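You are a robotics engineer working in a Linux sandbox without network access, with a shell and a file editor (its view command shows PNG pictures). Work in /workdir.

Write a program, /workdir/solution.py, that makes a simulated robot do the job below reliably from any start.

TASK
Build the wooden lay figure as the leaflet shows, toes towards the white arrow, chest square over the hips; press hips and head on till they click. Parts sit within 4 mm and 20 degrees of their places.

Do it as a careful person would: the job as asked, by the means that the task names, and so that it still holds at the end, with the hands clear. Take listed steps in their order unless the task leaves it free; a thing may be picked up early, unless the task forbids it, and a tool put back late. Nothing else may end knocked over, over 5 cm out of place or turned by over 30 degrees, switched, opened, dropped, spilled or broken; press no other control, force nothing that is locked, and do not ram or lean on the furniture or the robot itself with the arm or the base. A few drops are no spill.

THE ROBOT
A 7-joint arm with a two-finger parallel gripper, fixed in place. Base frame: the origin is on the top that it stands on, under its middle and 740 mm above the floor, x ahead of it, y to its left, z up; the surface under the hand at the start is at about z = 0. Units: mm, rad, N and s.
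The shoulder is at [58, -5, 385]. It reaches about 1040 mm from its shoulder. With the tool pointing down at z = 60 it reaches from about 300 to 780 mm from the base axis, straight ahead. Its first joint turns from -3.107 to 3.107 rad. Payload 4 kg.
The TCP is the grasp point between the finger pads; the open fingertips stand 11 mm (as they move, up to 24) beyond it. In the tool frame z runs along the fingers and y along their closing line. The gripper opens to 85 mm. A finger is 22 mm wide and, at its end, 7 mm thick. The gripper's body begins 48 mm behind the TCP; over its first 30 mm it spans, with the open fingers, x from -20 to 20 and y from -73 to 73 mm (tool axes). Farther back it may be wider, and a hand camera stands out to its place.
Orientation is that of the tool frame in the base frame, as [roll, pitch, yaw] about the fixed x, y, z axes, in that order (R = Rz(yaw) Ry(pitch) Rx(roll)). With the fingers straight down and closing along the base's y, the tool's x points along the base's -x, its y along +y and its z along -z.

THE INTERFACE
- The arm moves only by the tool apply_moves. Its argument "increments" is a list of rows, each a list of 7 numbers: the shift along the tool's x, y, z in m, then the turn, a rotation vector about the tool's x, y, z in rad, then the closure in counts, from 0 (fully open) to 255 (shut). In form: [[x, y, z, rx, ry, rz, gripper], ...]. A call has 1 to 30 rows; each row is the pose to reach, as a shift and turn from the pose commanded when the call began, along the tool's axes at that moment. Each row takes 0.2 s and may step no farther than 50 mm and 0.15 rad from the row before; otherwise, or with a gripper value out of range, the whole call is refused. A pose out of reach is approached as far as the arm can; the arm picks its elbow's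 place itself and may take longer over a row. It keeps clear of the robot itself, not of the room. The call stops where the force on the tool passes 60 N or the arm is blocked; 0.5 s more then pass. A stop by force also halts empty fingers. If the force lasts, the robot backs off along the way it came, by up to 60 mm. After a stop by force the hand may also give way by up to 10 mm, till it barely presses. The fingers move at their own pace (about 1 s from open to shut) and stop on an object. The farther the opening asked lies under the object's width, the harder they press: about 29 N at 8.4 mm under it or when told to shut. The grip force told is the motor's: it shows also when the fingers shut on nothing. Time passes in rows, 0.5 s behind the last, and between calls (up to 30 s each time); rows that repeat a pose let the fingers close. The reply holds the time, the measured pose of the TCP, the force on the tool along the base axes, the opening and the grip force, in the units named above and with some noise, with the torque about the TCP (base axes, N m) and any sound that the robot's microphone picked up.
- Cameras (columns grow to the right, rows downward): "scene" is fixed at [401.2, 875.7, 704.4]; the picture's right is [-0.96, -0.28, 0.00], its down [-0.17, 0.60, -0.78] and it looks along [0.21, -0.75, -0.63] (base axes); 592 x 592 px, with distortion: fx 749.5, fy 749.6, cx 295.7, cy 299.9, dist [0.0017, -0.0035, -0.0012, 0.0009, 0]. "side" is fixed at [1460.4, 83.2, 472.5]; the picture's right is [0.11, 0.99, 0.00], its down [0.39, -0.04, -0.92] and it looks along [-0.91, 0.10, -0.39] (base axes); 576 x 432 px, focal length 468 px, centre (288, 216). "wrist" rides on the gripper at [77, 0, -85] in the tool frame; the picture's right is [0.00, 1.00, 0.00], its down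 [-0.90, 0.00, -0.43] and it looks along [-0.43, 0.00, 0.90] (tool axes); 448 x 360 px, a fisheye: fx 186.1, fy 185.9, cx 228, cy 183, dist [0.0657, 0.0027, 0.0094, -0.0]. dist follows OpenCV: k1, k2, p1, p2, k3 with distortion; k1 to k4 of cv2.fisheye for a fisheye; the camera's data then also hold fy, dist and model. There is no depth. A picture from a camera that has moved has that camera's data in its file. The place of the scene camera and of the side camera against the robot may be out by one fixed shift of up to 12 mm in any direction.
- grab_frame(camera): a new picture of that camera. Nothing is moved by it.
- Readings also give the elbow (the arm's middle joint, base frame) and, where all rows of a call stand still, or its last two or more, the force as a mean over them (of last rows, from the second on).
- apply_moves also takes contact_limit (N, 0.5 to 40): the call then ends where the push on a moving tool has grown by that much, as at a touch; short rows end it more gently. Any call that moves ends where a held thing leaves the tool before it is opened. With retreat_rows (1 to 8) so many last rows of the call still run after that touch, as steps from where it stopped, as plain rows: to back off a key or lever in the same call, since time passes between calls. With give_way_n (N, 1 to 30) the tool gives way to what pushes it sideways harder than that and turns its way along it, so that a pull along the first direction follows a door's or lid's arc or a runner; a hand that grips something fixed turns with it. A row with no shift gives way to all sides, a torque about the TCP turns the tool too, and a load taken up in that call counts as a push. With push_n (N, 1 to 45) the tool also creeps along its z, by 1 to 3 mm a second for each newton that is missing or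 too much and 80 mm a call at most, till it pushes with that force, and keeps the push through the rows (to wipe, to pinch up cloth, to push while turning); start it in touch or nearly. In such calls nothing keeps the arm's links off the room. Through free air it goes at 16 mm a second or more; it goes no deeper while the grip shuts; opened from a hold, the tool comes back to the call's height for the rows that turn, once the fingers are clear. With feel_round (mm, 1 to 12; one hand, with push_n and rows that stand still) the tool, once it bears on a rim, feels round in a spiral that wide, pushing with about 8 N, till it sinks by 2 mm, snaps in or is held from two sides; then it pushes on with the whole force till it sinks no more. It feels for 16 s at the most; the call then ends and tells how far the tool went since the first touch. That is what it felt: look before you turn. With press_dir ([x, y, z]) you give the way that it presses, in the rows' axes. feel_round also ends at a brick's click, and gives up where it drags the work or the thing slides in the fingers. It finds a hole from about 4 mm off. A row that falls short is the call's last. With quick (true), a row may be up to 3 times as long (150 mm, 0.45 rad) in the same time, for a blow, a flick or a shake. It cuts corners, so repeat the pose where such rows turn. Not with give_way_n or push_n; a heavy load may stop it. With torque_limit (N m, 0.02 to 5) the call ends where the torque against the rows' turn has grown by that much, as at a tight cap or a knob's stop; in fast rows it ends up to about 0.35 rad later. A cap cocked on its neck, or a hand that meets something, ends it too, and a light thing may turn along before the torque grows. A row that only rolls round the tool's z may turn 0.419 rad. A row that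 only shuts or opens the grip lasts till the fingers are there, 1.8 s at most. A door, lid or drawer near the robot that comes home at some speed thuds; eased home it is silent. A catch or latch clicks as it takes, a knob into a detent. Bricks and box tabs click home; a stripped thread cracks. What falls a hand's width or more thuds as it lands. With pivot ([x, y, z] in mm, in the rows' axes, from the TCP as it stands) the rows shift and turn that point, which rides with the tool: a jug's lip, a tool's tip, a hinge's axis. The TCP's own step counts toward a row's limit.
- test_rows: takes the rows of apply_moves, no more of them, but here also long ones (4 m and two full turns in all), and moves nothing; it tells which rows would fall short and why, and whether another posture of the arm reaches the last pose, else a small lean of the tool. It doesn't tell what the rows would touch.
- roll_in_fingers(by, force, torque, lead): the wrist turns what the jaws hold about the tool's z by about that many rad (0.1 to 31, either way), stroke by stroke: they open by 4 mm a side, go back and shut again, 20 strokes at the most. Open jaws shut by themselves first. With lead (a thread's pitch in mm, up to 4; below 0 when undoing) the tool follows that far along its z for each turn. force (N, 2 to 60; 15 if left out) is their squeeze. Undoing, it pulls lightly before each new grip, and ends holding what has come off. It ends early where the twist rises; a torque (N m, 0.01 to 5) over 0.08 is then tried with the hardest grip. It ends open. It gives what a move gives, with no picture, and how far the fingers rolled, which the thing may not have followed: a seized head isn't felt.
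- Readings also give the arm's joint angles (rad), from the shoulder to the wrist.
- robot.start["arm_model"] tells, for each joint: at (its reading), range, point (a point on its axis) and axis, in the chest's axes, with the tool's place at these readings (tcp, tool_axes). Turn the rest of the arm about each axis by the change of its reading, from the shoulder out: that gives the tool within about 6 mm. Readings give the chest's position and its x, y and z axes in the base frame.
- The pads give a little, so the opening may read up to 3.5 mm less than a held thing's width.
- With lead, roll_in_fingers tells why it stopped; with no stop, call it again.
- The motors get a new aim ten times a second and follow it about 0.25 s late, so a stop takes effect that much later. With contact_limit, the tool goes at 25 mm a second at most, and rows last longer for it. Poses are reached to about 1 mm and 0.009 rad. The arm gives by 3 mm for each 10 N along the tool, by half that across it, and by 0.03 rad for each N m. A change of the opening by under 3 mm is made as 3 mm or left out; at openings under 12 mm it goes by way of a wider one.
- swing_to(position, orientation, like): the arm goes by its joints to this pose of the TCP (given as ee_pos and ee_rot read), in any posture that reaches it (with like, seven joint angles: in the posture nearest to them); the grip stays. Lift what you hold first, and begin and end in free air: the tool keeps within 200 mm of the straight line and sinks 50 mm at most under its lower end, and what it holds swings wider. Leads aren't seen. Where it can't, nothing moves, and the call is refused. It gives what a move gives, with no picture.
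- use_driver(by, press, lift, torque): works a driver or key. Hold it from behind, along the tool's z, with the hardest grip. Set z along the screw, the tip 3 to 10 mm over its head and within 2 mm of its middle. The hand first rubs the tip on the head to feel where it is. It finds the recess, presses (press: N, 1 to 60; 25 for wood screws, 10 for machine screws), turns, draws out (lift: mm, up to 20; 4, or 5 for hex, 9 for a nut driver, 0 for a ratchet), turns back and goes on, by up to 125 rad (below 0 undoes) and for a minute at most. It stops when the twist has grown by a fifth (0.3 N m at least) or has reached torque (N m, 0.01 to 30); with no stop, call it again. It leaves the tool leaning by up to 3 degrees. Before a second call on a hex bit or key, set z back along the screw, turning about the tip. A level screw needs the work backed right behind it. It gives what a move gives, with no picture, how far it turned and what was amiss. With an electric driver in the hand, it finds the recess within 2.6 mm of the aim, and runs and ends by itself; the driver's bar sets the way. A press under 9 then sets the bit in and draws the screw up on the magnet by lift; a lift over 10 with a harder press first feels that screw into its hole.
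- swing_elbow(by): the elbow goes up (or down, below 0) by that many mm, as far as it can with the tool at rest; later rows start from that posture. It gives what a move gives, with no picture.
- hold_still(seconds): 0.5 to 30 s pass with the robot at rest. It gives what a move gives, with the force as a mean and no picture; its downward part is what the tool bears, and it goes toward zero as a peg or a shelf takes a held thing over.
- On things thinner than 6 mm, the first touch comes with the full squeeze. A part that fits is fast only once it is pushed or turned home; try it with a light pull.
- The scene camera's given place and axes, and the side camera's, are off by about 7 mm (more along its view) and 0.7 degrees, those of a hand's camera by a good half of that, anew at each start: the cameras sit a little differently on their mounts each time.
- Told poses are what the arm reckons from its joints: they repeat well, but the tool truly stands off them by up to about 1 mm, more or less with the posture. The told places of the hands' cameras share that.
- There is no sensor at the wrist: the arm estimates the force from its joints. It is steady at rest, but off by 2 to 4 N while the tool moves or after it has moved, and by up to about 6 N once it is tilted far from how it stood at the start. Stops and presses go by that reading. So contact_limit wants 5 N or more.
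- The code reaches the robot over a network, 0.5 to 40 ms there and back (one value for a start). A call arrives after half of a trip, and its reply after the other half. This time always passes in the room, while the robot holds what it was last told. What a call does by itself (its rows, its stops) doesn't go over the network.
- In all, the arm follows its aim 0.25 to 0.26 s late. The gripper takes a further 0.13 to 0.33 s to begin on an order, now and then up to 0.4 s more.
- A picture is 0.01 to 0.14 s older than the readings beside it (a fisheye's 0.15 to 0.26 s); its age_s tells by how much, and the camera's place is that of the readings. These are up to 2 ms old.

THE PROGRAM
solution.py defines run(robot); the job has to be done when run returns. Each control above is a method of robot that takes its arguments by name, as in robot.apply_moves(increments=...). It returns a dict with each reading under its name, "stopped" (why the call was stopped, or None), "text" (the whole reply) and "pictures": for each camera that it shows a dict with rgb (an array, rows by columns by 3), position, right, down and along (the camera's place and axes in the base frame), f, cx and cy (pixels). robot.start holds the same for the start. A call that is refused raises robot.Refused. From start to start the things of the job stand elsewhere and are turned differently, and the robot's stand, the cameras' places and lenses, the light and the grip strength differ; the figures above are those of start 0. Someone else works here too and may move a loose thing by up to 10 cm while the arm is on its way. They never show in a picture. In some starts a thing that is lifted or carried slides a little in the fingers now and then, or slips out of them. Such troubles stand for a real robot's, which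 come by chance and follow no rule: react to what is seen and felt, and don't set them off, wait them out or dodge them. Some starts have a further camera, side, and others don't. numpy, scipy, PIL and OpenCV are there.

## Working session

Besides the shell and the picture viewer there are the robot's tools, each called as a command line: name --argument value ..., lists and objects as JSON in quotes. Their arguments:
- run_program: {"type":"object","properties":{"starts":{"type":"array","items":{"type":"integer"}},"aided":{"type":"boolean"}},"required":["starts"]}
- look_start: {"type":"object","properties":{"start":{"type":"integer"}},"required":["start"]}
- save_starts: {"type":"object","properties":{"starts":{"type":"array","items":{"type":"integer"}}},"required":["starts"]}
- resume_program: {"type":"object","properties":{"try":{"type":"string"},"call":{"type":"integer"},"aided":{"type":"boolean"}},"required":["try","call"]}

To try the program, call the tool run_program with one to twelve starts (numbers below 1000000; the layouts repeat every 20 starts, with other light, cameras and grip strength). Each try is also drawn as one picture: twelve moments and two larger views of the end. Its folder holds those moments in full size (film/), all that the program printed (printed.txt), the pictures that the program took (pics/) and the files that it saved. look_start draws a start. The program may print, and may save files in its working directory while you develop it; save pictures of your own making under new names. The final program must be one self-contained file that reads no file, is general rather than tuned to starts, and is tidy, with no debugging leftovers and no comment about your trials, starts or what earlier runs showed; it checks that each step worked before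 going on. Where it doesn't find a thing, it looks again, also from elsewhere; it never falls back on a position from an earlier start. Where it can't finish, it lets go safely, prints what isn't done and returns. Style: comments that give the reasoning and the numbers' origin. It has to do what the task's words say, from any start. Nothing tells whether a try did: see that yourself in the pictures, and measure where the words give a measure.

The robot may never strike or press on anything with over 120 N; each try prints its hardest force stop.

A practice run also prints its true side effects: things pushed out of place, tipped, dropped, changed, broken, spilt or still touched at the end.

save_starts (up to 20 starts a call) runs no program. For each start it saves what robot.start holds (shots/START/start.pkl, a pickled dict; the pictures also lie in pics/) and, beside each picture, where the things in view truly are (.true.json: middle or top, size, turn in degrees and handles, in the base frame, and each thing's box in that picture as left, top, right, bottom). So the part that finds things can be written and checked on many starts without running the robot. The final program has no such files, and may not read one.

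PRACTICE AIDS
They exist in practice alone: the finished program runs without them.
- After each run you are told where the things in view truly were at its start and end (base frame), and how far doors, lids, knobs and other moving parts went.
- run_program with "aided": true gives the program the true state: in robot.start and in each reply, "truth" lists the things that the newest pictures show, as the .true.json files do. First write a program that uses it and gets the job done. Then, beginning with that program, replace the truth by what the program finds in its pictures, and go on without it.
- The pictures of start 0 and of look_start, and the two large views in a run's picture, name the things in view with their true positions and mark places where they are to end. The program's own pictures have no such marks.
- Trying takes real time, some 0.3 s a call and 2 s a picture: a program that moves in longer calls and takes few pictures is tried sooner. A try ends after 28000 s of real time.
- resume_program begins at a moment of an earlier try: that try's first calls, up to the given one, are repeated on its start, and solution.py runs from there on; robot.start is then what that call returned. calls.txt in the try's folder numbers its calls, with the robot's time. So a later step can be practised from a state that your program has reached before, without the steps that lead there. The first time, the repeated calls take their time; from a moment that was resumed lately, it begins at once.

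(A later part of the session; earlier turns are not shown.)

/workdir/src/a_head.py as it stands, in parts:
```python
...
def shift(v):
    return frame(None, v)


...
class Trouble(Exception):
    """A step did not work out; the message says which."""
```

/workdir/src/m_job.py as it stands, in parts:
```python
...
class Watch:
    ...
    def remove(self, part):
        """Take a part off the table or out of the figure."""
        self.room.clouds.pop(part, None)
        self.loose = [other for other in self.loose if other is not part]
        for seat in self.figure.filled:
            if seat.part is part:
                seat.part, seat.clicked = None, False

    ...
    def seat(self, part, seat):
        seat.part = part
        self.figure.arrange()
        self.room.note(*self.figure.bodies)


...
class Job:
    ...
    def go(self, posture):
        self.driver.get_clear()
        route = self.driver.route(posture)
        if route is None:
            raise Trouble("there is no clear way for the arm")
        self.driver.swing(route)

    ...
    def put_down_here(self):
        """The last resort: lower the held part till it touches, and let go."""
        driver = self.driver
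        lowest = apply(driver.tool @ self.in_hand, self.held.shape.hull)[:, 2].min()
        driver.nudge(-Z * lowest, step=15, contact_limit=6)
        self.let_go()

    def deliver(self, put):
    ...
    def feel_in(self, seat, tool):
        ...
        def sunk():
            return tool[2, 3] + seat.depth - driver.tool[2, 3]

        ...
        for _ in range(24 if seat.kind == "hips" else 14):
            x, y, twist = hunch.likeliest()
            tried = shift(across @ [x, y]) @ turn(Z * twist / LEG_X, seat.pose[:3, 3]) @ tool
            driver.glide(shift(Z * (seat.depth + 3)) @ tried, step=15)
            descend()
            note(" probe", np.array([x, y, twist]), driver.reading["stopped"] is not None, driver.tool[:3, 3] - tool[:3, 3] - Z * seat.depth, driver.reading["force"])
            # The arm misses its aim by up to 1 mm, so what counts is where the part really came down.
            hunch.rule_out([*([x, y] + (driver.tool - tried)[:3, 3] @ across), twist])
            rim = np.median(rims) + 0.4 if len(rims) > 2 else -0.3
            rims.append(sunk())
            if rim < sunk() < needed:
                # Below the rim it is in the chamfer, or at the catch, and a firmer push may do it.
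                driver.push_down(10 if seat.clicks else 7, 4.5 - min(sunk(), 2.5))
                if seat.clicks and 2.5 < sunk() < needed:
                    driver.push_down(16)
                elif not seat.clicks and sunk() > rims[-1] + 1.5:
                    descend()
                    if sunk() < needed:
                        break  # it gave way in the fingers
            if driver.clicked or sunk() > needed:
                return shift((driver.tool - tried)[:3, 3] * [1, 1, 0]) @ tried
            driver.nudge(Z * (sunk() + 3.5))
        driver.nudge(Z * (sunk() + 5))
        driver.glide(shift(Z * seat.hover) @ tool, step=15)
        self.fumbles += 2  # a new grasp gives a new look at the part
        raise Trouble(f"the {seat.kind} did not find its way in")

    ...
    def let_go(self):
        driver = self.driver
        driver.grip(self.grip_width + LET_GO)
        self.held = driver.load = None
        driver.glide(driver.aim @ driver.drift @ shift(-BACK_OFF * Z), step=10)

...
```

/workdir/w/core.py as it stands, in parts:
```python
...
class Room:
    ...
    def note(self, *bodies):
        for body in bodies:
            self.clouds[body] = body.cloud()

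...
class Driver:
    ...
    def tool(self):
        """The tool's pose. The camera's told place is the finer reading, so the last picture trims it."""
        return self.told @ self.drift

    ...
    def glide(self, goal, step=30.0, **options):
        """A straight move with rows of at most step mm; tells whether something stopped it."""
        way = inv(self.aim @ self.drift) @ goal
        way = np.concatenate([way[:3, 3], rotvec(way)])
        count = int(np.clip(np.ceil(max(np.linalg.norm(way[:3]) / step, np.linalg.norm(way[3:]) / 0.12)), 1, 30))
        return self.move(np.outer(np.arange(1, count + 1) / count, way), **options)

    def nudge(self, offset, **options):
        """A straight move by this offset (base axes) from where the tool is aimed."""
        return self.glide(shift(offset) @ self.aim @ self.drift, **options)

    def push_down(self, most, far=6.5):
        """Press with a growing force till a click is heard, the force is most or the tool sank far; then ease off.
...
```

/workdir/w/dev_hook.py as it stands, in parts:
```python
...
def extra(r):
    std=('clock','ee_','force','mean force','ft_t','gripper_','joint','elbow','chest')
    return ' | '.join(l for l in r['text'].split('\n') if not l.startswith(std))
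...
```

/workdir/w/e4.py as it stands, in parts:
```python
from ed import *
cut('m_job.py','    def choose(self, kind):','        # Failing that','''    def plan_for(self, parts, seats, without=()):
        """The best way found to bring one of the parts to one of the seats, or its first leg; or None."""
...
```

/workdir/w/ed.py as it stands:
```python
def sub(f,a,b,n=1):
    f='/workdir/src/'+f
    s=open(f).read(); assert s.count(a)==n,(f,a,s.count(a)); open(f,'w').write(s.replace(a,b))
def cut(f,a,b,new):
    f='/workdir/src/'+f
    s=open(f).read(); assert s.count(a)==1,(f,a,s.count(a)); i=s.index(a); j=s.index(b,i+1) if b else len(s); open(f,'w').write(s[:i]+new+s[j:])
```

```bash
cd /workdir/w; export OMP_NUM_THREADS=1 OPENBLAS_NUM_THREADS=1; python - <<'E'
from ed import *
sub('m_job.py','''            rim = np.median(rims) + 0.4 if len(rims) > 2 else -0.3
            rims.append(sunk())
            if rim < sunk() < needed:
                # Below the rim it is in the chamfer, or at the catch, and a firmer push may do it.
''','''            rim = min(np.median(rims), 0.2) if len(rims) > 1 else 0.2
            rims.append(sunk())
            if rim + 0.8 < sunk() < needed:
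                # Well below the rim it is in the chamfer, or at the catch, and a firmer push may do it.
''')
cut('m_job.py','''        driver.nudge(Z * (sunk() + 5))
        driver.glide(shift(Z * seat.hover) @ tool, step=15)''','''        self.let_go()
        seat.aside''','''        self.back_out(seat, tool)
        raise Trouble(f"the {seat.kind} did not find its way in")

    def back_out(self, seat, tool):
        """Lift the held part off its seat. It is to be parked next, since a new grasp gives a new look at it."""
        self.watch.remove(self.held)
        self.driver.nudge(Z * (tool[2, 3] + seat.hover - self.driver.tool[2, 3]), step=10, contact_limit=15)
        self.fumbles += 2

    def lower(self, seat, tool, drop):
        """Bring the part down to its seat, press it home if it is one that clicks, let go and look at it."""
        driver, watch, part = self.driver, self.watch, self.held
        if seat.clicks:
            if not driver.clicked:
                driver.push_down(24)  # the pads begin to slide at about 28 N
            note(" pressed", driver.clicked, driver.tool[:3, 3] - tool[:3, 3], driver.reading["force"])
            # Without a click it may as well be beside its rod, and would fall if it were let go.
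            if not driver.clicked:
                self.back_out(seat, tool)
                raise Trouble(f"the {seat.kind} did not click")
            seat.clicked = True
        elif driver.tool[2, 3] > tool[2, 3] + drop + 2:
            driver.glide(shift(Z * (drop + 0.5)) @ tool, step=5, contact_limit=10)
            note(" down", driver.reading["stopped"], driver.tool[:3, 3] - tool[:3, 3], driver.reading["force"], extra(driver.reading))
        high = 0 if seat.clicked else driver.tool[2, 3] - tool[2, 3]
''')
E
cat ../src/a_head.py ../src/b_kin.py; sed -n 1,95p ../src/e_view.py
```

```text
import copy
import functools
import itertools
import re
from dataclasses import dataclass

import cv2
import numpy as np
from numpy.linalg import inv
from scipy import ndimage
from scipy.spatial import ConvexHull, cKDTree
from scipy.spatial.transform import Rotation

X, Y, Z = np.eye(3)


# --------------------------------------------------------------------------
# Poses are 4 x 4 matrices, in mm and rad.
# --------------------------------------------------------------------------

def unit(v):
    v = np.asarray(v, float)
    return v / np.maximum(np.linalg.norm(v, axis=-1, keepdims=True), 1e-12)


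def frame(rotation=None, position=(0, 0, 0)):
    T = np.eye(4)
    if rotation is not None:
        T[:3, :3] = rotation
    T[:3, 3] = position
    return T


def shift(v):
    return frame(None, v)


def turn(rotvec, about=(0, 0, 0)):
    R = cv2.Rodrigues(np.asarray(rotvec, float))[0]
    return frame(R, np.asarray(about, float) - R @ about)


def axes(y, z, position=(0, 0, 0)):
    """The frame with this z axis whose y axis comes nearest to y."""
    z = unit(z)
    x = unit(np.cross(y, z))
    return frame(np.column_stack([x, np.cross(z, x), z]), position)


def apply(T, points):
    return np.asarray(points, float) @ T[:3, :3].T + T[:3, 3]


def rotvec(T):
    return Rotation.from_matrix(T[..., :3, :3]).as_rotvec()


def angle(a, b):
    return np.arccos(np.clip(np.sum(unit(a) * unit(b), axis=-1), -1, 1))


def heading(yaw):
    return np.array([np.cos(yaw), np.sin(yaw), 0.0])


def between(A, B, share):
    """The pose that lies this share of the straight way from A to B."""
    D = inv(A) @ B
    return A @ shift(share * D[:3, 3]) @ turn(share * rotvec(D))


def grid(*ranges):
    return np.stack(np.meshgrid(*ranges, indexing="ij"), -1).reshape(-1, len(ranges)).astype(float)


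def span(low, high, step):
    return np.linspace(low, high, max(2, int(np.ceil((high - low) / step)) + 1))


def box_points(low, high, step):
    """Points on the faces of an upright box."""
    points = grid(*[span(a, b, step) for a, b in zip(low, high)])
    return points[(np.isclose(points, low) | np.isclose(points, high)).any(1)]


def thin(points, step):
    """One of the points from each cube of this size."""
    return points[np.unique(np.round(points / step) @ [1, 4096, 4096 ** 2], return_index=True)[1]]


class Trouble(Exception):
    """A step did not work out; the message says which."""


# --------------------------------------------------------------------------
# The arm: its joints, and the room that it and the hand take up
# --------------------------------------------------------------------------

class Kinematics:
    """Forward and inverse kinematics from robot.start["arm_model"], for many postures at once."""

    def __init__(self, start):
        model = start["arm_model"]
        chest = frame(np.array(start["chest axes"], float).T, start["chest position"])
        self.at = np.array(model["at"], float)
        self.low, self.high = np.array(model["range"], float).T
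        self.points = apply(chest, model["point"])
        self.axes = unit(np.array(model["axis"], float) @ chest[:3, :3].T)
        self.cross = np.array([np.cross(np.eye(3), a) for a in self.axes])
        tool = Rotation.from_matrix(np.array(model["tool_axes"], float).T).as_matrix()
        self.tool = chest @ frame(tool, model["tcp"])
        self.upper = np.linalg.norm(self.points[3] - self.points[1])
        self.fore = np.linalg.norm(self.points[5] - self.points[3])
        self.wrist = np.linalg.norm(self.tool[:3, 3] - self.points[5])
        self.refused = []  # postures to which the robot would not swing

    def forward(self, q):
        """Tool poses, joint points and joint axes."""
        d = np.atleast_2d(q) - self.at
        R, t = np.tile(np.eye(3), (len(d), 1, 1)), np.zeros((len(d), 3))
        points, along = np.zeros((2, len(d), 7, 3))
        for i, K in enumerate(self.cross):
            points[:, i], along[:, i] = R @ self.points[i] + t, R @ self.axes[i]
            R = R @ (np.eye(3) + np.sin(d[:, i, None, None]) * K + (1 - np.cos(d[:, i, None, None])) * (K @ K))
            t = points[:, i] - R @ self.points[i]
        T = np.tile(np.eye(4), (len(d), 1, 1))
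        T[:, :3, :3], T[:, :3, 3] = R @ self.tool[:3, :3], R @ self.tool[:3, 3] + t
        return T, points, along

    def solve(self, goals, q, steps=12, margin=0.08):
        """Damped least squares from the postures q; gives the postures, and which of them arrived."""
        q = np.array(np.atleast_2d(q), float)
        goals = np.broadcast_to(goals, (len(q), 4, 4))
        lever = 200.0  # mm that count as much as one rad
        for step in range(steps + 1):
            T, points, along = self.forward(q)
            miss = np.hstack([goals[:, :3, 3] - T[:, :3, 3],
                              lever * rotvec(goals[:, :3, :3] @ T[:, :3, :3].transpose(0, 2, 1))])
            arrived = np.linalg.norm(miss, axis=1) < 1.0
            if step == steps or arrived.all():
                return q, arrived
            J = np.concatenate([np.cross(along, T[:, None, :3, 3] - points), lever * along], 2)
            move = (J @ np.linalg.solve(J.transpose(0, 2, 1) @ J + 100 * np.eye(6), miss[..., None]))[..., 0]
            move /= np.maximum(1, np.abs(move).max(1, keepdims=True) / 0.4)
            q = np.clip(q + move, self.low + margin, self.high - margin)

    def postures(self, goal):
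        """Elbow-up postures for a tool pose: five leans of the elbow, the wrist folded either way."""
        reach = goal[:3, 3] - self.wrist * goal[:3, 2] - self.points[1]
        fold = (reach @ reach - self.upper ** 2 - self.fore ** 2) / (2 * self.upper * self.fore)
        if abs(fold) > 0.995:
            return np.zeros((0, 7))
        bend, bearing = np.arccos(fold), np.arctan2(reach[1], reach[0])
        lift = angle(reach, Z) - np.arctan2(self.fore * np.sin(bend), self.upper + self.fore * fold)
        seeds = np.array([[bearing + 0.6 * lean * np.sin(bend), max(lift, 0.1), lean, bend, 0, 0, 0]
                          for lean in (0, -0.5, 0.5, -1.1, 1.1)])
        # The last three joints are z-y-z angles of the tool against the stretched-out wrist.
        rest = self.forward(seeds)[0][:, :3, :3].transpose(0, 2, 1) @ goal[:3, :3]
        b = np.arccos(np.clip(rest[:, 2, 2], -1, 1))
        a, c = np.arctan2(rest[:, 1, 2], rest[:, 0, 2]), np.arctan2(rest[:, 2, 1], -rest[:, 2, 0])
        seeds = np.vstack([seeds, seeds])
        seeds[:, 4:] = np.vstack([np.column_stack([-a, -b, -c]), np.column_stack([np.pi - a, b, np.pi - c])])
        seeds = (seeds + np.pi) % (2 * np.pi) - np.pi
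        q, arrived = self.solve(goal, np.clip(seeds, self.low + 0.1, self.high - 0.1))
        return q[arrived]

    def strain(self, q):
        """How awkward postures are: near a joint's end or a refused one, the elbow leaning, the wrist folded back."""
        room = np.minimum(q - self.low, self.high - q)
        ends = (np.maximum(0, 1 - room / [0.5, 0.3, 0.5, 0.55, 0.6, 0.3, 0.6]) ** 2).sum(-1)
        refused = sum(np.exp(-np.sum((q - other)[..., :6] ** 2, -1) / 0.5) for other in self.refused)
        return 2 * ends + 3 * refused + 0.25 * np.abs(q[..., 2]) + 0.4 * np.abs(q[..., 4]) * (q[..., 5] < 0)


def finger_tip(width):
    """How far the fingertips stand beyond the TCP: they swing on 57 mm links, from 11 (open) to 24 mm."""
    return np.sqrt(57.15 ** 2 - (width / 2 - 4.9) ** 2) - 32.8


def finger_boxes(width, links):
    """Both fingers at this opening, with these boxes for the palm and links of one side."""
    h, tip = width / 2, finger_tip(width)
    half = [([-11, h, tip - 20], [11, h + 7.5, tip]),
            ([-11, h, tip - 38], [11, h + 13, tip - 20]),
            ([-14, h, tip - 52], [14, h + 26, tip - 38]), *links]
    return np.array(half + [([a[0], -b[1], a[2]], [b[0], -a[1], b[2]]) for a, b in half], float)


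@functools.lru_cache(maxsize=None)
def hand_boxes(width):
    """The room that the hand takes at this opening, as boxes (low and high corner) in the tool frame."""
    outer = width / 2 + 31
    links = [([-20, 0, -105], [20, max(outer, 60), -48]), ([-20, width / 4, -48], [20, outer, finger_tip(width) - 48])]
    body = [([-41, -41, -175], [41, 41, -74]),  # the gripper's housing and the wrist
            ([-60, -20, -112], [-35, 20, -64]),  # a box opposite the camera
            ([35, -17, -120], [100, 17, -80]),  # the camera on its bracket
            ([35, -47, -185], [80, 47, -135])]  # the arm's own camera housing
    return np.concatenate([finger_boxes(width, links), body])


@functools.lru_cache(maxsize=None)
def sight_boxes(width):
    """What of the hand stands in its camera's way; it is slimmer than the room that is kept for it."""
    outer = width / 2 + 31
    return finger_boxes(width, [([-16, 0, -105], [16, max(outer, 60), -54]),
                                ([-20, 0.42 * width - 1, -54], [20, outer, finger_tip(width) - 48])])


def box_gap(points, boxes):
    """Distance of each point from the nearest box, negative inside."""
    out = np.abs(points[..., None, :] - boxes.mean(1)) - (boxes[:, 1] - boxes[:, 0]) / 2
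    return (np.linalg.norm(np.maximum(out, 0), axis=-1) + np.minimum(out.max(-1), 0)).min(-1)


def segment_gap(points, a, b):
    along = np.clip((points - a) @ (b - a) / ((b - a) @ (b - a)), 0, 1)
    return np.linalg.norm(points - a - along[:, None] * (b - a), axis=1)


# --------------------------------------------------------------------------
# Pictures, and fitting shapes to them
# --------------------------------------------------------------------------

# The wrist camera's told place in the tool frame.
MOUNT = axes([-0.9026, 0, -0.4304], [-0.4304, 0, 0.9026], [76.85, 0, -84.66])


class Mounting:
    """How a camera truly sits against its told place; all its pictures share this."""

    def __init__(self):
        self.error = np.eye(4)


class View:
    """One picture. For the wrist camera, width is the hand's opening, since the hand shows in it."""

    def __init__(self, picture, mounting, width=None):
        self.rgb, self.mounting, self.width = np.ascontiguousarray(picture["rgb"]), mounting, width
        told = np.column_stack([picture[name] for name in ("right", "down", "along")])
        self.told = frame(Rotation.from_matrix(told).as_matrix(), picture["position"])
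        self.tool = self.told @ inv(MOUNT)
        self.focal = np.array([picture["f"], picture.get("fy", picture["f"])], float)
        self.centre = np.array([picture["cx"], picture["cy"]], float)
        self.fisheye = picture.get("model") == "fisheye"
        self.lens = np.array(picture.get("dist", np.zeros(5)), float)
        self.field = None
        self.carried = []  # the part in the hand, where it was for this picture
        lab = cv2.cvtColor(self.rgb.astype(np.float32) / 255, cv2.COLOR_RGB2Lab)
        # Shading changes lightness more than colour, so colour counts double.
        self.lab = cv2.GaussianBlur(lab, (0, 0), 0.6) * np.float32([1, 2, 2])

    @property
    def pose(self):
        return self.told @ self.mounting.error

    @property
    def eye(self):
        return self.pose[:3, 3]

    def moved(self, tool):
        """The wrist camera as it would look with the tool at another pose; the picture stays the old one."""
        other = copy.copy(self)
        other.tool, other.told = tool, tool @ MOUNT
        return other

    def pixels(self, local):
        """Where points given in the camera's frame show in the picture."""
        k, flat = self.lens, np.linalg.norm(local[..., :2], axis=-1, keepdims=True) + 1e-9
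        if self.fisheye:
            t = np.arctan2(flat, local[..., 2:])
            xy = local[..., :2] / flat * t * (1 + t ** 2 * (k[0] + t ** 2 * (k[1] + t ** 2 * (k[2] + t ** 2 * k[3]))))
        else:
            xy = local[..., :2] / np.maximum(local[..., 2:], 1e-3)
            r2 = np.minimum(np.sum(xy ** 2, -1, keepdims=True), 1)
            xy = xy * (1 + r2 * (k[0] + r2 * k[1]) + 2 * (xy @ k[[3, 2]])[..., None]) + r2 * k[[3, 2]]
        return xy * self.focal + self.centre

    def project(self, points):
        return self.pixels(apply(inv(self.pose), points))

    def shows(self, points, border=3):
        """Whether the points lie in the picture and are not behind the hand."""
        uv = self.project(points)
        seen = ((uv > border) & (uv < np.array(self.rgb.shape[1::-1]) - 1 - border)).all(-1)
        if self.fisheye:
            seen &= np.linalg.norm(uv - self.centre, axis=-1) < 0.48 * self.rgb.shape[1] - border
        if self.width is not None:
            seen[seen] = ~behind_hand(apply(inv(self.tool), self.eye), apply(inv(self.tool), points[seen]), self.width)
        return seen

    def open_field(self):
        """A mask of the pixels that show the room, not the lens's rim or the hand."""
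        if self.field is None:
            self.field = np.ones(self.rgb.shape[:2], np.uint8)
            if self.fisheye:
                self.field[:] = 0
                cv2.circle(self.field, tuple(map(int, self.centre)), int(0.48 * self.rgb.shape[1]), 1, -1)
            if self.width is not None:
                for low, high in sight_boxes(self.width):
                    uv = self.project(apply(self.tool, box_points(low - 4, high + 4, 15)))
                    cv2.fillConvexPoly(self.field, cv2.convexHull(uv.astype(np.int32)), 0)
            self.field = self.field > 0
        return self.field

    def sample(self, image, uv):
        """The image's values at a two-dimensional array of pixel places."""
        uv = uv.astype(np.float32)
        return cv2.remap(image, uv[..., 0], uv[..., 1], cv2.INTER_LINEAR, borderMode=cv2.BORDER_REPLICATE)

    def find_edges(self, uv, normals, reach):
        """For each line through uv along its normal: how far off the best edge lies (px), and its strength."""
        offsets = np.arange(-reach - 1, reach + 1.1, 0.5)
        lines = uv[:, None] + offsets[:, None] * normals[:, None]
```

```bash
cd /workdir/w; cat ../src/h_find.py ../src/k_survey.py; cat fin.py bld.sh mk.sh
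```

```text
# --------------------------------------------------------------------------
# Finding things in pictures
# --------------------------------------------------------------------------

def log_colour(view, blur):
    return np.log(cv2.GaussianBlur(view.rgb.astype(np.float32), (0, 0), blur) + 8)


def on_picture(view, image, points):
    """The image's values where the points show; NaN outside the picture and where the hand is."""
    uv = view.project(points)
    cols, rows = np.moveaxis(np.round(uv).astype(int), -1, 0)
    height, width = image.shape[:2]
    inside = (cols >= 0) & (cols < width) & (rows >= 0) & (rows < height)
    cols, rows = cols * inside, rows * inside
    values = image[rows, cols].astype(np.float32)
    values[~(inside & view.open_field()[rows, cols])] = np.nan
    return values


def find_board(views):
    """The grey board: the rectangle of its size along whose edges the table outside is redder than the inside."""
    cell = 6.0
    size, (long, wide) = 330, np.round(BOARD_HALF / cell).astype(int)
    ticks = (np.arange(size) - size // 2) * cell
    centre = np.array([450.0, 0.0])  # the field covers all that the arm reaches ahead of it
    flat = grid(ticks, ticks).reshape(size, size, 2)
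    points = np.dstack([flat + centre, np.full((size, size), BOARD_TOP)])
    maps = [on_picture(view, log_colour(view, 1.0) @ np.float32([1, 0, -1]), points) for view in views]
    best = (-np.inf, None)
    for yaw in np.arange(0, np.pi, 0.04):
        source = (flat @ turn(Z * yaw)[:2, :2].T / cell + size // 2).astype(np.float32)
        score = 0
        for red in maps:
            red = cv2.remap(red, source[..., 1], source[..., 0], cv2.INTER_NEAREST, borderValue=np.nan)
            for axis, reach, length in ((0, long, wide), (1, wide, long)):
                rise = np.clip(np.nan_to_num(np.roll(red, -2, axis) - np.roll(red, 2, axis)), -0.25, 0.25)
                rise = ndimage.uniform_filter1d(rise, 2 * length, 1 - axis) * np.sqrt(length)
                score = score + np.roll(rise, -reach, axis) - np.roll(rise, reach, axis)
        spot = np.unravel_index(score.argmax(), score.shape)
        if score[spot] > best[0]:
            best = (score[spot], shift([*centre, 0]) @ turn(Z * yaw) @ shift([*flat[spot], 0]))
    return Body("board", best[1])


def find_stand(views, board):
    """The stand: a dark disc on the board, with a white arrow 40 mm from its middle."""
    xs, ys = (np.arange(-half, half, 2.0) for half in BOARD_HALF)
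    points = apply(board.pose, grid(xs, ys, [DISC_TOP])).reshape(len(xs), len(ys), 3)
    maps = np.array([on_picture(view, log_colour(view, 0.5)[..., 2], points) for view in views])
    maps -= np.nanmedian(maps, (1, 2), keepdims=True)
    light = np.nansum(maps, 0) / np.maximum(np.isfinite(maps).sum(0), 1)
    radius = 2 * np.linalg.norm(grid(*[np.arange(-35, 36)] * 2), axis=1).reshape(71, 71)
    disc, ring = radius < 52, (radius > 60) & (radius < 70)
    darker = cv2.filter2D(np.clip(light, -0.7, 0.2), -1, ring / ring.sum() - disc / disc.sum())
    white = ndimage.gaussian_filter(light, 2) - ndimage.median_filter(light, 21)
    yaws = np.arange(0, 2 * np.pi, 0.05)
    scores = np.array([darker + 0.5 * np.roll(white, np.round(20 * heading(yaw + np.pi / 2)[:2]).astype(int), (0, 1))
                       for yaw in yaws])[:, 27:-27, 27:-27]
    k, i, j = np.unravel_index(scores.argmax(), scores.shape)
    stand = Body("stand", board.pose @ shift([xs[i + 27], ys[j + 27], 0]) @ turn(Z * yaws[k]))
    fit([stand], views, reaches=(8, 6, 4, 3), hold=standing)
    return stand


def orient_board(views, board):
    """Turn the board's frame so that the wooden holder stands where its shape has it."""
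    def match(pose):
        return fit([Body("holder", pose)], views, reaches=(6, 4, 2), doubt=(5, 0.01))[0]

    board.pose = max(board.pose, board.pose @ turn(Z * np.pi), key=match)


def upright(body, slack=0.001):
    """A hold for fit: the body leans by about slack rad at most."""
    return np.column_stack([np.eye(6)[3:5], np.cross(body.pose[:3, 2], Z)[:2]]) / slack


def standing(body):
    """A hold for fit: the body is upright, and its origin lies on the table to a third of a mm."""
    return np.vstack([upright(body), 3 * np.append(np.eye(6)[2], -body.pose[2, 3])])


def find_leaflet(views, board):
    """The leaflet behind the board: the leaning sheet whose margin is whiter than what lies round it."""
    rim = np.vstack([grid(np.linspace(-200, 200, 9), [0]), grid([-210, 210], np.linspace(0.05, 0.9, 5)),
                     grid(np.linspace(-200, 200, 5), [1])])
    out = np.column_stack([np.trunc(rim[:, 0] / 210), np.trunc(2 * rim[:, 1] - 1)])
    face = np.array([X, [0, 139, 265]])
    blues = [log_colour(view, 0.8)[..., 2] for view in views]
    best, places = np.array([0, 220, 0]), grid(np.arange(-300, 301, 15), np.arange(-100, 121, 10), np.arange(-0.5, 0.51, 0.05))
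    for reach in (14.0, 6.0):
        places = best + places
        score = 0
        cos, sin = np.cos(places[:, 2:]), np.sin(places[:, 2:])
        sides = []
        for side in (-reach, reach):
            x, y, z = ((rim + side * out * [1, 1 / 300]) @ face).T
            sides.append(apply(board.pose, np.stack([places[:, :1] + cos * x - sin * y,
                                                     places[:, 1:2] + sin * x + cos * y, z + 0 * cos], -1)))
        for view, blue in zip(views, blues):
            step = on_picture(view, blue, sides[0]) - on_picture(view, blue, sides[1])
            score = score + np.clip(np.nan_to_num(step), -0.5, 0.5).sum(1)
        best, places = places[score.argmax()], grid(np.arange(-20, 21, 4), np.arange(-16, 17, 4), np.arange(-0.08, 0.081, 0.016))
    return Body("leaflet", board.pose @ shift([*best[:2], 0]) @ turn(Z * best[2]))


# --------------------------------------------------------------------------
# Looking the table over
# --------------------------------------------------------------------------

def camera_poses(eye, target, rolls=12, dips=(0.0, 0.25, 0.5)):
    """Tool poses that put the wrist camera at eye and show target, clear of the fingers.

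    A dip shows the target that far above the picture's middle. Gives (dip, pose) pairs.
    """
    straight = axes(X if abs(unit(target - eye)[0]) < 0.9 else Y, target - eye, eye)
    return [(dip, straight @ turn(Z * roll) @ turn(-X * dip) @ inv(MOUNT))
            for roll in np.arange(rolls) * 2 * np.pi / rolls for dip in dips]


class Survey:
    """Looks the table over: the board, the stand, what is in the way, and the camera's own mounting."""

    def __init__(self, driver):
        self.driver, self.room = driver, driver.room
        self.views = []  # the wrist camera's pictures of the first look
        self.scene = self.board = self.stand = self.leaflet = None
        self.holder, self.pins = Body("holder", np.eye(4)), Body("pins", np.eye(4))

    def views_from(self, spots):
        """Pictures for (eye, target) pairs, each from as near to its eye as the arm gets.

        A pair may have a third entry: the direction in which the camera should stand off the hand.
        """
        views = []
        for eye, target, *side in spots:
            for nearer in (0, 50, 110):
                moved = eye + nearer * (0.3 * Z - unit(eye * [1, 1, 0]))
                choices = [(0.5 * abs(dip - 0.3) + 0.3 * angle(T[:3, 2], -Z) + sum(1.5 * angle(T[:3, 0], s) for s in side), T)
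                           for dip, T in camera_poses(moved, target)]
                if self.driver.go_to_any(choices):
                    views.append(self.driver.look())
                    break
        return views

    def find_board(self):
        """Find the board and the stand from high up: first roughly, then from right above."""
        driver, room, wrist = self.driver, self.room, self.driver.mountings["wrist"]
        # Till the leaflet is found, nothing below its height of 265 mm counts as free.
        room.clouds["unseen"] = grid(span(150, 1000, 15), span(-900, 900, 15), [268])
        driver.glide(shift(Z * max(0, 335 - driver.tool[2, 3])) @ driver.tool)
        again, self.views, wrist.error = bool(self.views), [driver.look()], np.eye(4)
        if again:
            ways = map(heading, np.array([-0.6, 0, 0.6]) + driver.random.uniform(-0.3, 0.3))
            self.views += self.views_from((450 * way + 480 * Z, 560 * way) for way in ways)
        self.scene = driver.look("scene")
        board = find_board([self.scene, *self.views])
        self.views += self.views_from(apply(board.pose, [[x, 0, 430], [x / 2, 0, 0]]) for x in (-130, 130))
        board = find_board([self.scene, *self.views])
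        fit([board], self.views, reaches=(8, 6, 4, 3), hold=standing, mounting=wrist)
        orient_board(self.views, board)
        self.board, self.stand = board, find_stand(self.views[-2:], board)
        self.settle((4, 3, 2))
        room.board, room.stand = self.board, self.stand
        self.find_leaflet()
        # Till the parts and the cloth are found, nothing below their height counts as free.
        room.clouds["unseen"] = apply(board.pose, grid(span(-650, 650, 15), span(-250, 350, 15), [115]))
        self.note_fixtures()

    def settle(self, reaches):
        """Fit stand, board and the wrist camera's mounting to all pictures. A wrong place matches under 40%."""
        matches = fit([self.stand, self.board], self.views, (), reaches, hold=standing, mounting=self.driver.mountings["wrist"])
        note("settle", matches)
        if matches.min() < 0.6:
            raise Trouble("the board and the stand were not made out")

    def find_leaflet(self):
        """Where the leaflet is not made out for sure, all the strip behind the board is kept out of."""
        self.leaflet = find_leaflet([self.scene, *self.views], self.board)
        self.room.clouds["strip"] = apply(self.board.pose, box_points([-400, 150, 0], [400, 380, 265], 12))
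        if fit([self.leaflet], self.views, reaches=(8, 6, 4, 2), hold=standing)[0] > 0.4:
            del self.room.clouds["strip"]

    def note_fixtures(self):
        self.holder.pose = self.pins.pose = self.board.pose
        self.room.note(self.holder, self.pins, self.stand, self.leaflet)
        rim = box_points([*-BOARD_HALF, BOARD_TOP], [*BOARD_HALF, BOARD_TOP], 3)
        self.room.clouds["rim"] = apply(self.board.pose, rim[np.isclose(np.abs(rim[:, :2]), BOARD_HALF).any(1)])

    def calibrate(self):
        """See the stand from four sides, the hand rolled and tilted differently each time."""
        middle = apply(self.stand.pose, 60 * Z)
        sides = [self.stand.pose[:3, :3] @ heading(np.pi / 4 + k * np.pi / 2) for k in range(4)]
        self.views += self.views_from((middle + 120 * side + 180 * Z, middle, side) for side in sides)
        self.settle((6, 4, 3, 2, 2))
        # Only the arrow tells the stand's front from its back, and it shows best in these pictures.
        turned = [Body("stand", self.stand.pose @ turn(Z * yaw)) for yaw in (0, np.pi)]
        self.stand.pose = turned[fit(turned, self.views, reaches=(2,), hold=standing).argmax()].pose

    def around(self, spot):
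        """Pictures of a spot and 150 mm round it, from four sides."""
        return self.views_from((spot * [1, 1, 0] + 90 * heading(k * np.pi / 2) + 250 * Z, spot) for k in range(4))

    def circle(self, stand, top):
        """Pictures of a figure of this height: from four sides above its top, and from two before its feet."""
        spots = [(k * np.pi / 2 + np.pi / 4, top + 50, top - 70) for k in range(4)]
        spots += [(yaw - np.pi / 2, 170, 60) for yaw in (-0.7, 0.7) if top > 180]
        return self.views_from(apply(stand, [160 * heading(yaw) + Z * eye, Z * target]) for yaw, eye, target in spots)

    def overview(self, length=350, back=105, front=-125):
        """Pictures from 285 mm up, in two rows along the board, by default to 30 mm past its ends."""
        spots = [(x, y) for y, way in ((back, -1), (front, 1)) for x in way * span(-length, length, 175)]
        return self.views_from(apply(self.board.pose, [[x, y, 285], [0.85 * x, 0.6 * y, 0]]) for x, y in spots)

    def first_look(self):
        """Find all that stands on the table but the parts; gives the pictures in which to look for those."""
        self.find_board()
        far = len(self.views)
        self.calibrate()
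        self.views += self.overview()
        self.settle((3, 2, 2))
        if "strip" in self.room.clouds:
            self.find_leaflet()
        self.note_fixtures()
        self.room.clouds["cloth"] = find_cloth(self.views[far:], self.board)
        del self.room.clouds["unseen"]
        return self.views[far:]


# builds the final file: the sources without the note(...) statements
import ast,glob,sys
s=''.join(open(f).read() for f in sorted(glob.glob('/workdir/src/[a-z]_*.py')))
def isnote(n): return isinstance(n,ast.Expr) and isinstance(n.value,ast.Call) and getattr(n.value.func,'id','')=='note'
drop=set()
for n in ast.walk(ast.parse(s)):
    if isnote(n) or (isinstance(n,ast.If) and not n.orelse and all(map(isnote,n.body))): drop|=set(range(n.lineno,n.end_lineno+1))
out=''.join(l for i,l in enumerate(s.splitlines(True),1) if i not in drop).rstrip()+'\n'
compile(out,'x','exec'); open(sys.argv[1] if len(sys.argv)>1 else '/workdir/solution.py','w').write(out)
print(len(out.splitlines()),'lines; long:',sum(len(l)>120 for l in out.splitlines()))
cd /workdir; cat src/[a-z]_*.py > w/core.py
cd /workdir; sh w/bld.sh; cat w/core.py w/dev_hook.py w/${1:-exp1}.py > solution.py; python -m py_compile solution.py
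```

```bash
cd /workdir/w; python fin.py /tmp/f.py; awk 'length>120{print FILENAME":"FNR": "$0}' ../src/*.py | grep -v "note(" ; python - <<'E'
import ast,re,collections
s=open('/tmp/f.py').read(); t=ast.parse(s)
names=collections.Counter(re.findall(r'[A-Za-z_]\w*',s))
for n in ast.walk(t):
    if isinstance(n,(ast.FunctionDef,ast.ClassDef)) and names[n.name]<2: print('unused def',n.name)
    if isinstance(n,ast.Name) and isinstance(n.ctx,ast.Store) and names[n.id]<2: print('unused name',n.id)
    if isinstance(n,ast.Attribute) and isinstance(n.ctx,ast.Store):
        if not any(isinstance(m,ast.Attribute) and m.attr==n.attr and isinstance(m.ctx,ast.Load) for m in ast.walk(t)): print('unused attr',n.attr)
    if isinstance(n,ast.FunctionDef):
        st={m.id for m in ast.walk(n) if isinstance(m,ast.Name) and isinstance(m.ctx,ast.Store)}|{a.arg for a in n.args.args}
        ld={m.id for m in ast.walk(n) if isinstance(m,ast.Name) and isinstance(m.ctx,ast.Load)}
        if st-ld-{'_','self'}: print('unused local',n.name,st-ld-{'_','self'})
print([n.name for n in ast.walk(t) if isinstance(n,ast.FunctionDef) and not ast.get_docstring(n) and len(n.body)>3])
E
```

```text
2533 lines; long: 26
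../src/d_shape.py:53:             hit[close] = (self.inside(eye + depth[..., None] * rays[close, None]) & (depth > 0) & (depth < farthest)).any(1)
../src/d_shape.py:146:                   Loft("dark", [(-5.3, 5.8, 4.5, 5.5), (-4.1, 6.8, 5.5, 5.5), (16, 6.8, 5.5, 5.5), (21.5, 5.3, 3.4, 3.2)],
../src/d_shape.py:154:                    marks=[Loft("white", [(35.3, 12.8, 0.15), (48.5, 0.1, 0.15)], 200, shift(DISC_TOP * Z) @ FORWARD, 8)],
../src/d_shape.py:158:     "holder": Shape([block("light", [240, 41, BOARD_TOP], [260, 59, 87]), block("light", [220, 40, 87], [280, 60, 109])],
../src/e_view.py:195:                 rows.append(np.column_stack([mouth[[0, 0]], np.eye(2), spot - view.project(mouth[0]), [30, 30], [0, 0]]))
../src/f_room.py:25:         return np.where(np.linalg.norm(points[..., :2] - self.stand.pose[:2, 3], axis=-1) < DISC_RADIUS, DISC_TOP, height)
../src/g_drive.py:39:         """Least distance (up to enough) of the hand and its load, at these tool poses, from the points and the table."""
../src/g_drive.py:169:         ways += [[aside, aside + rise * Z] for aside in (far * heading(k * np.pi / 4) for far in (30, 70) for k in range(8))]
../src/h_find.py:91:     best, places = np.array([0, 220, 0]), grid(np.arange(-300, 301, 15), np.arange(-100, 121, 10), np.arange(-0.5, 0.51, 0.05))
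../src/h_find.py:104:         best, places = places[score.argmax()], grid(np.arange(-20, 21, 4), np.arange(-16, 17, 4), np.arange(-0.08, 0.081, 0.016))
../src/i_parts.py:25:     """For each slant, how surely (0 to 250) such an edge lies within a pixel; all edges well above the grain count alike."""
../src/i_parts.py:32:     maps = [np.maximum((edges * np.exp(-2j * np.pi * k / SLANTS)).real - 0.6 * np.abs(edges), 0) / 0.4 for k in range(SLANTS)]
../src/i_parts.py:78:     gaps = [np.linalg.norm(ends @ poses[..., :3, :3].swapaxes(-1, -2) + poses[..., None, :3, 3] - apply(pose @ twin, ends),
../src/i_parts.py:171:     """Points all over the yellow shirts, which are under 70 mm high, and a low rim of 16 mm for the board under them."""
../src/j_plan.py:182:         cost = 0.35 * np.arccos(np.clip(-up[..., 2], -1, 1)) ** 2 + 2 * np.abs(up[..., 1]) + 8 * np.maximum(stretch - 0.9, 0)
../src/j_plan.py:184:         possible = (stretch > 0.3) & (stretch < 0.985) & (up[..., 2] < 0.05) & (np.abs(up[..., 1]) < 0.45) & (lowest > 0)
../src/j_plan.py:210:                 gap = min(self.room.gap(reach, boxes, self.part.shape.sparse, 6) + 1, self.room.gap(tool, boxes, near, 6),
../src/j_plan.py:222:                 cost = 0.08 * drop + tight(self.room.gap(raised, boxes, self.near, 6)) + self.floor_cost(raised, width)[0]
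../src/j_plan.py:303:                 pick, shut[i] = Pick(first[i, pad] + room + strain, reach, grasp, width, opening, posture), posture is None
../src/j_plan.py:329:             order += 0.3 * (np.sum(poses[:, :3, :3] * poses[k, :3, :3], (1, 2)) > 2.6) + 0.1 * (poses[:, 2, :3] @ poses[k, 2, :3] > 0.9)
../src/k_survey.py:33:                 choices = [(0.5 * abs(dip - 0.3) + 0.3 * angle(T[:3, 2], -Z) + sum(1.5 * angle(T[:3, 0], s) for s in side), T)
../src/k_survey.py:66:         matches = fit([self.stand, self.board], self.views, (), reaches, hold=standing, mounting=self.driver.mountings["wrist"])
../src/m_job.py:99:         found, guesses = find_parts(views, self.room.board, low, high, [part.kind for part in self.missing], self.bodies)
../src/m_job.py:291:                 best = cheapest(planner.detour(budget=best.cost - 1 if best else np.inf) for planner in planners) or best
../src/m_job.py:326:                 plan = len(spots) and self.planner(part, [Place(spots, drop=drop)], without).direct(part.pose, skew=skew)
../src/m_job.py:333:         crowd = [other for other in self.watch.loose if other is not part and np.linalg.norm(other.middle - part.middle) < 200]
unused def segment_gap
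unused def run
['frame', '__init__', '__init__', 'inside', '__init__', '__init__', '__init__', '__init__', '__init__', 'note_fixtures', '__init__', '__init__', 'begin', '__init__', '__init__', 'go', 'bring', 'let_go', 'tried', 'aim']
```

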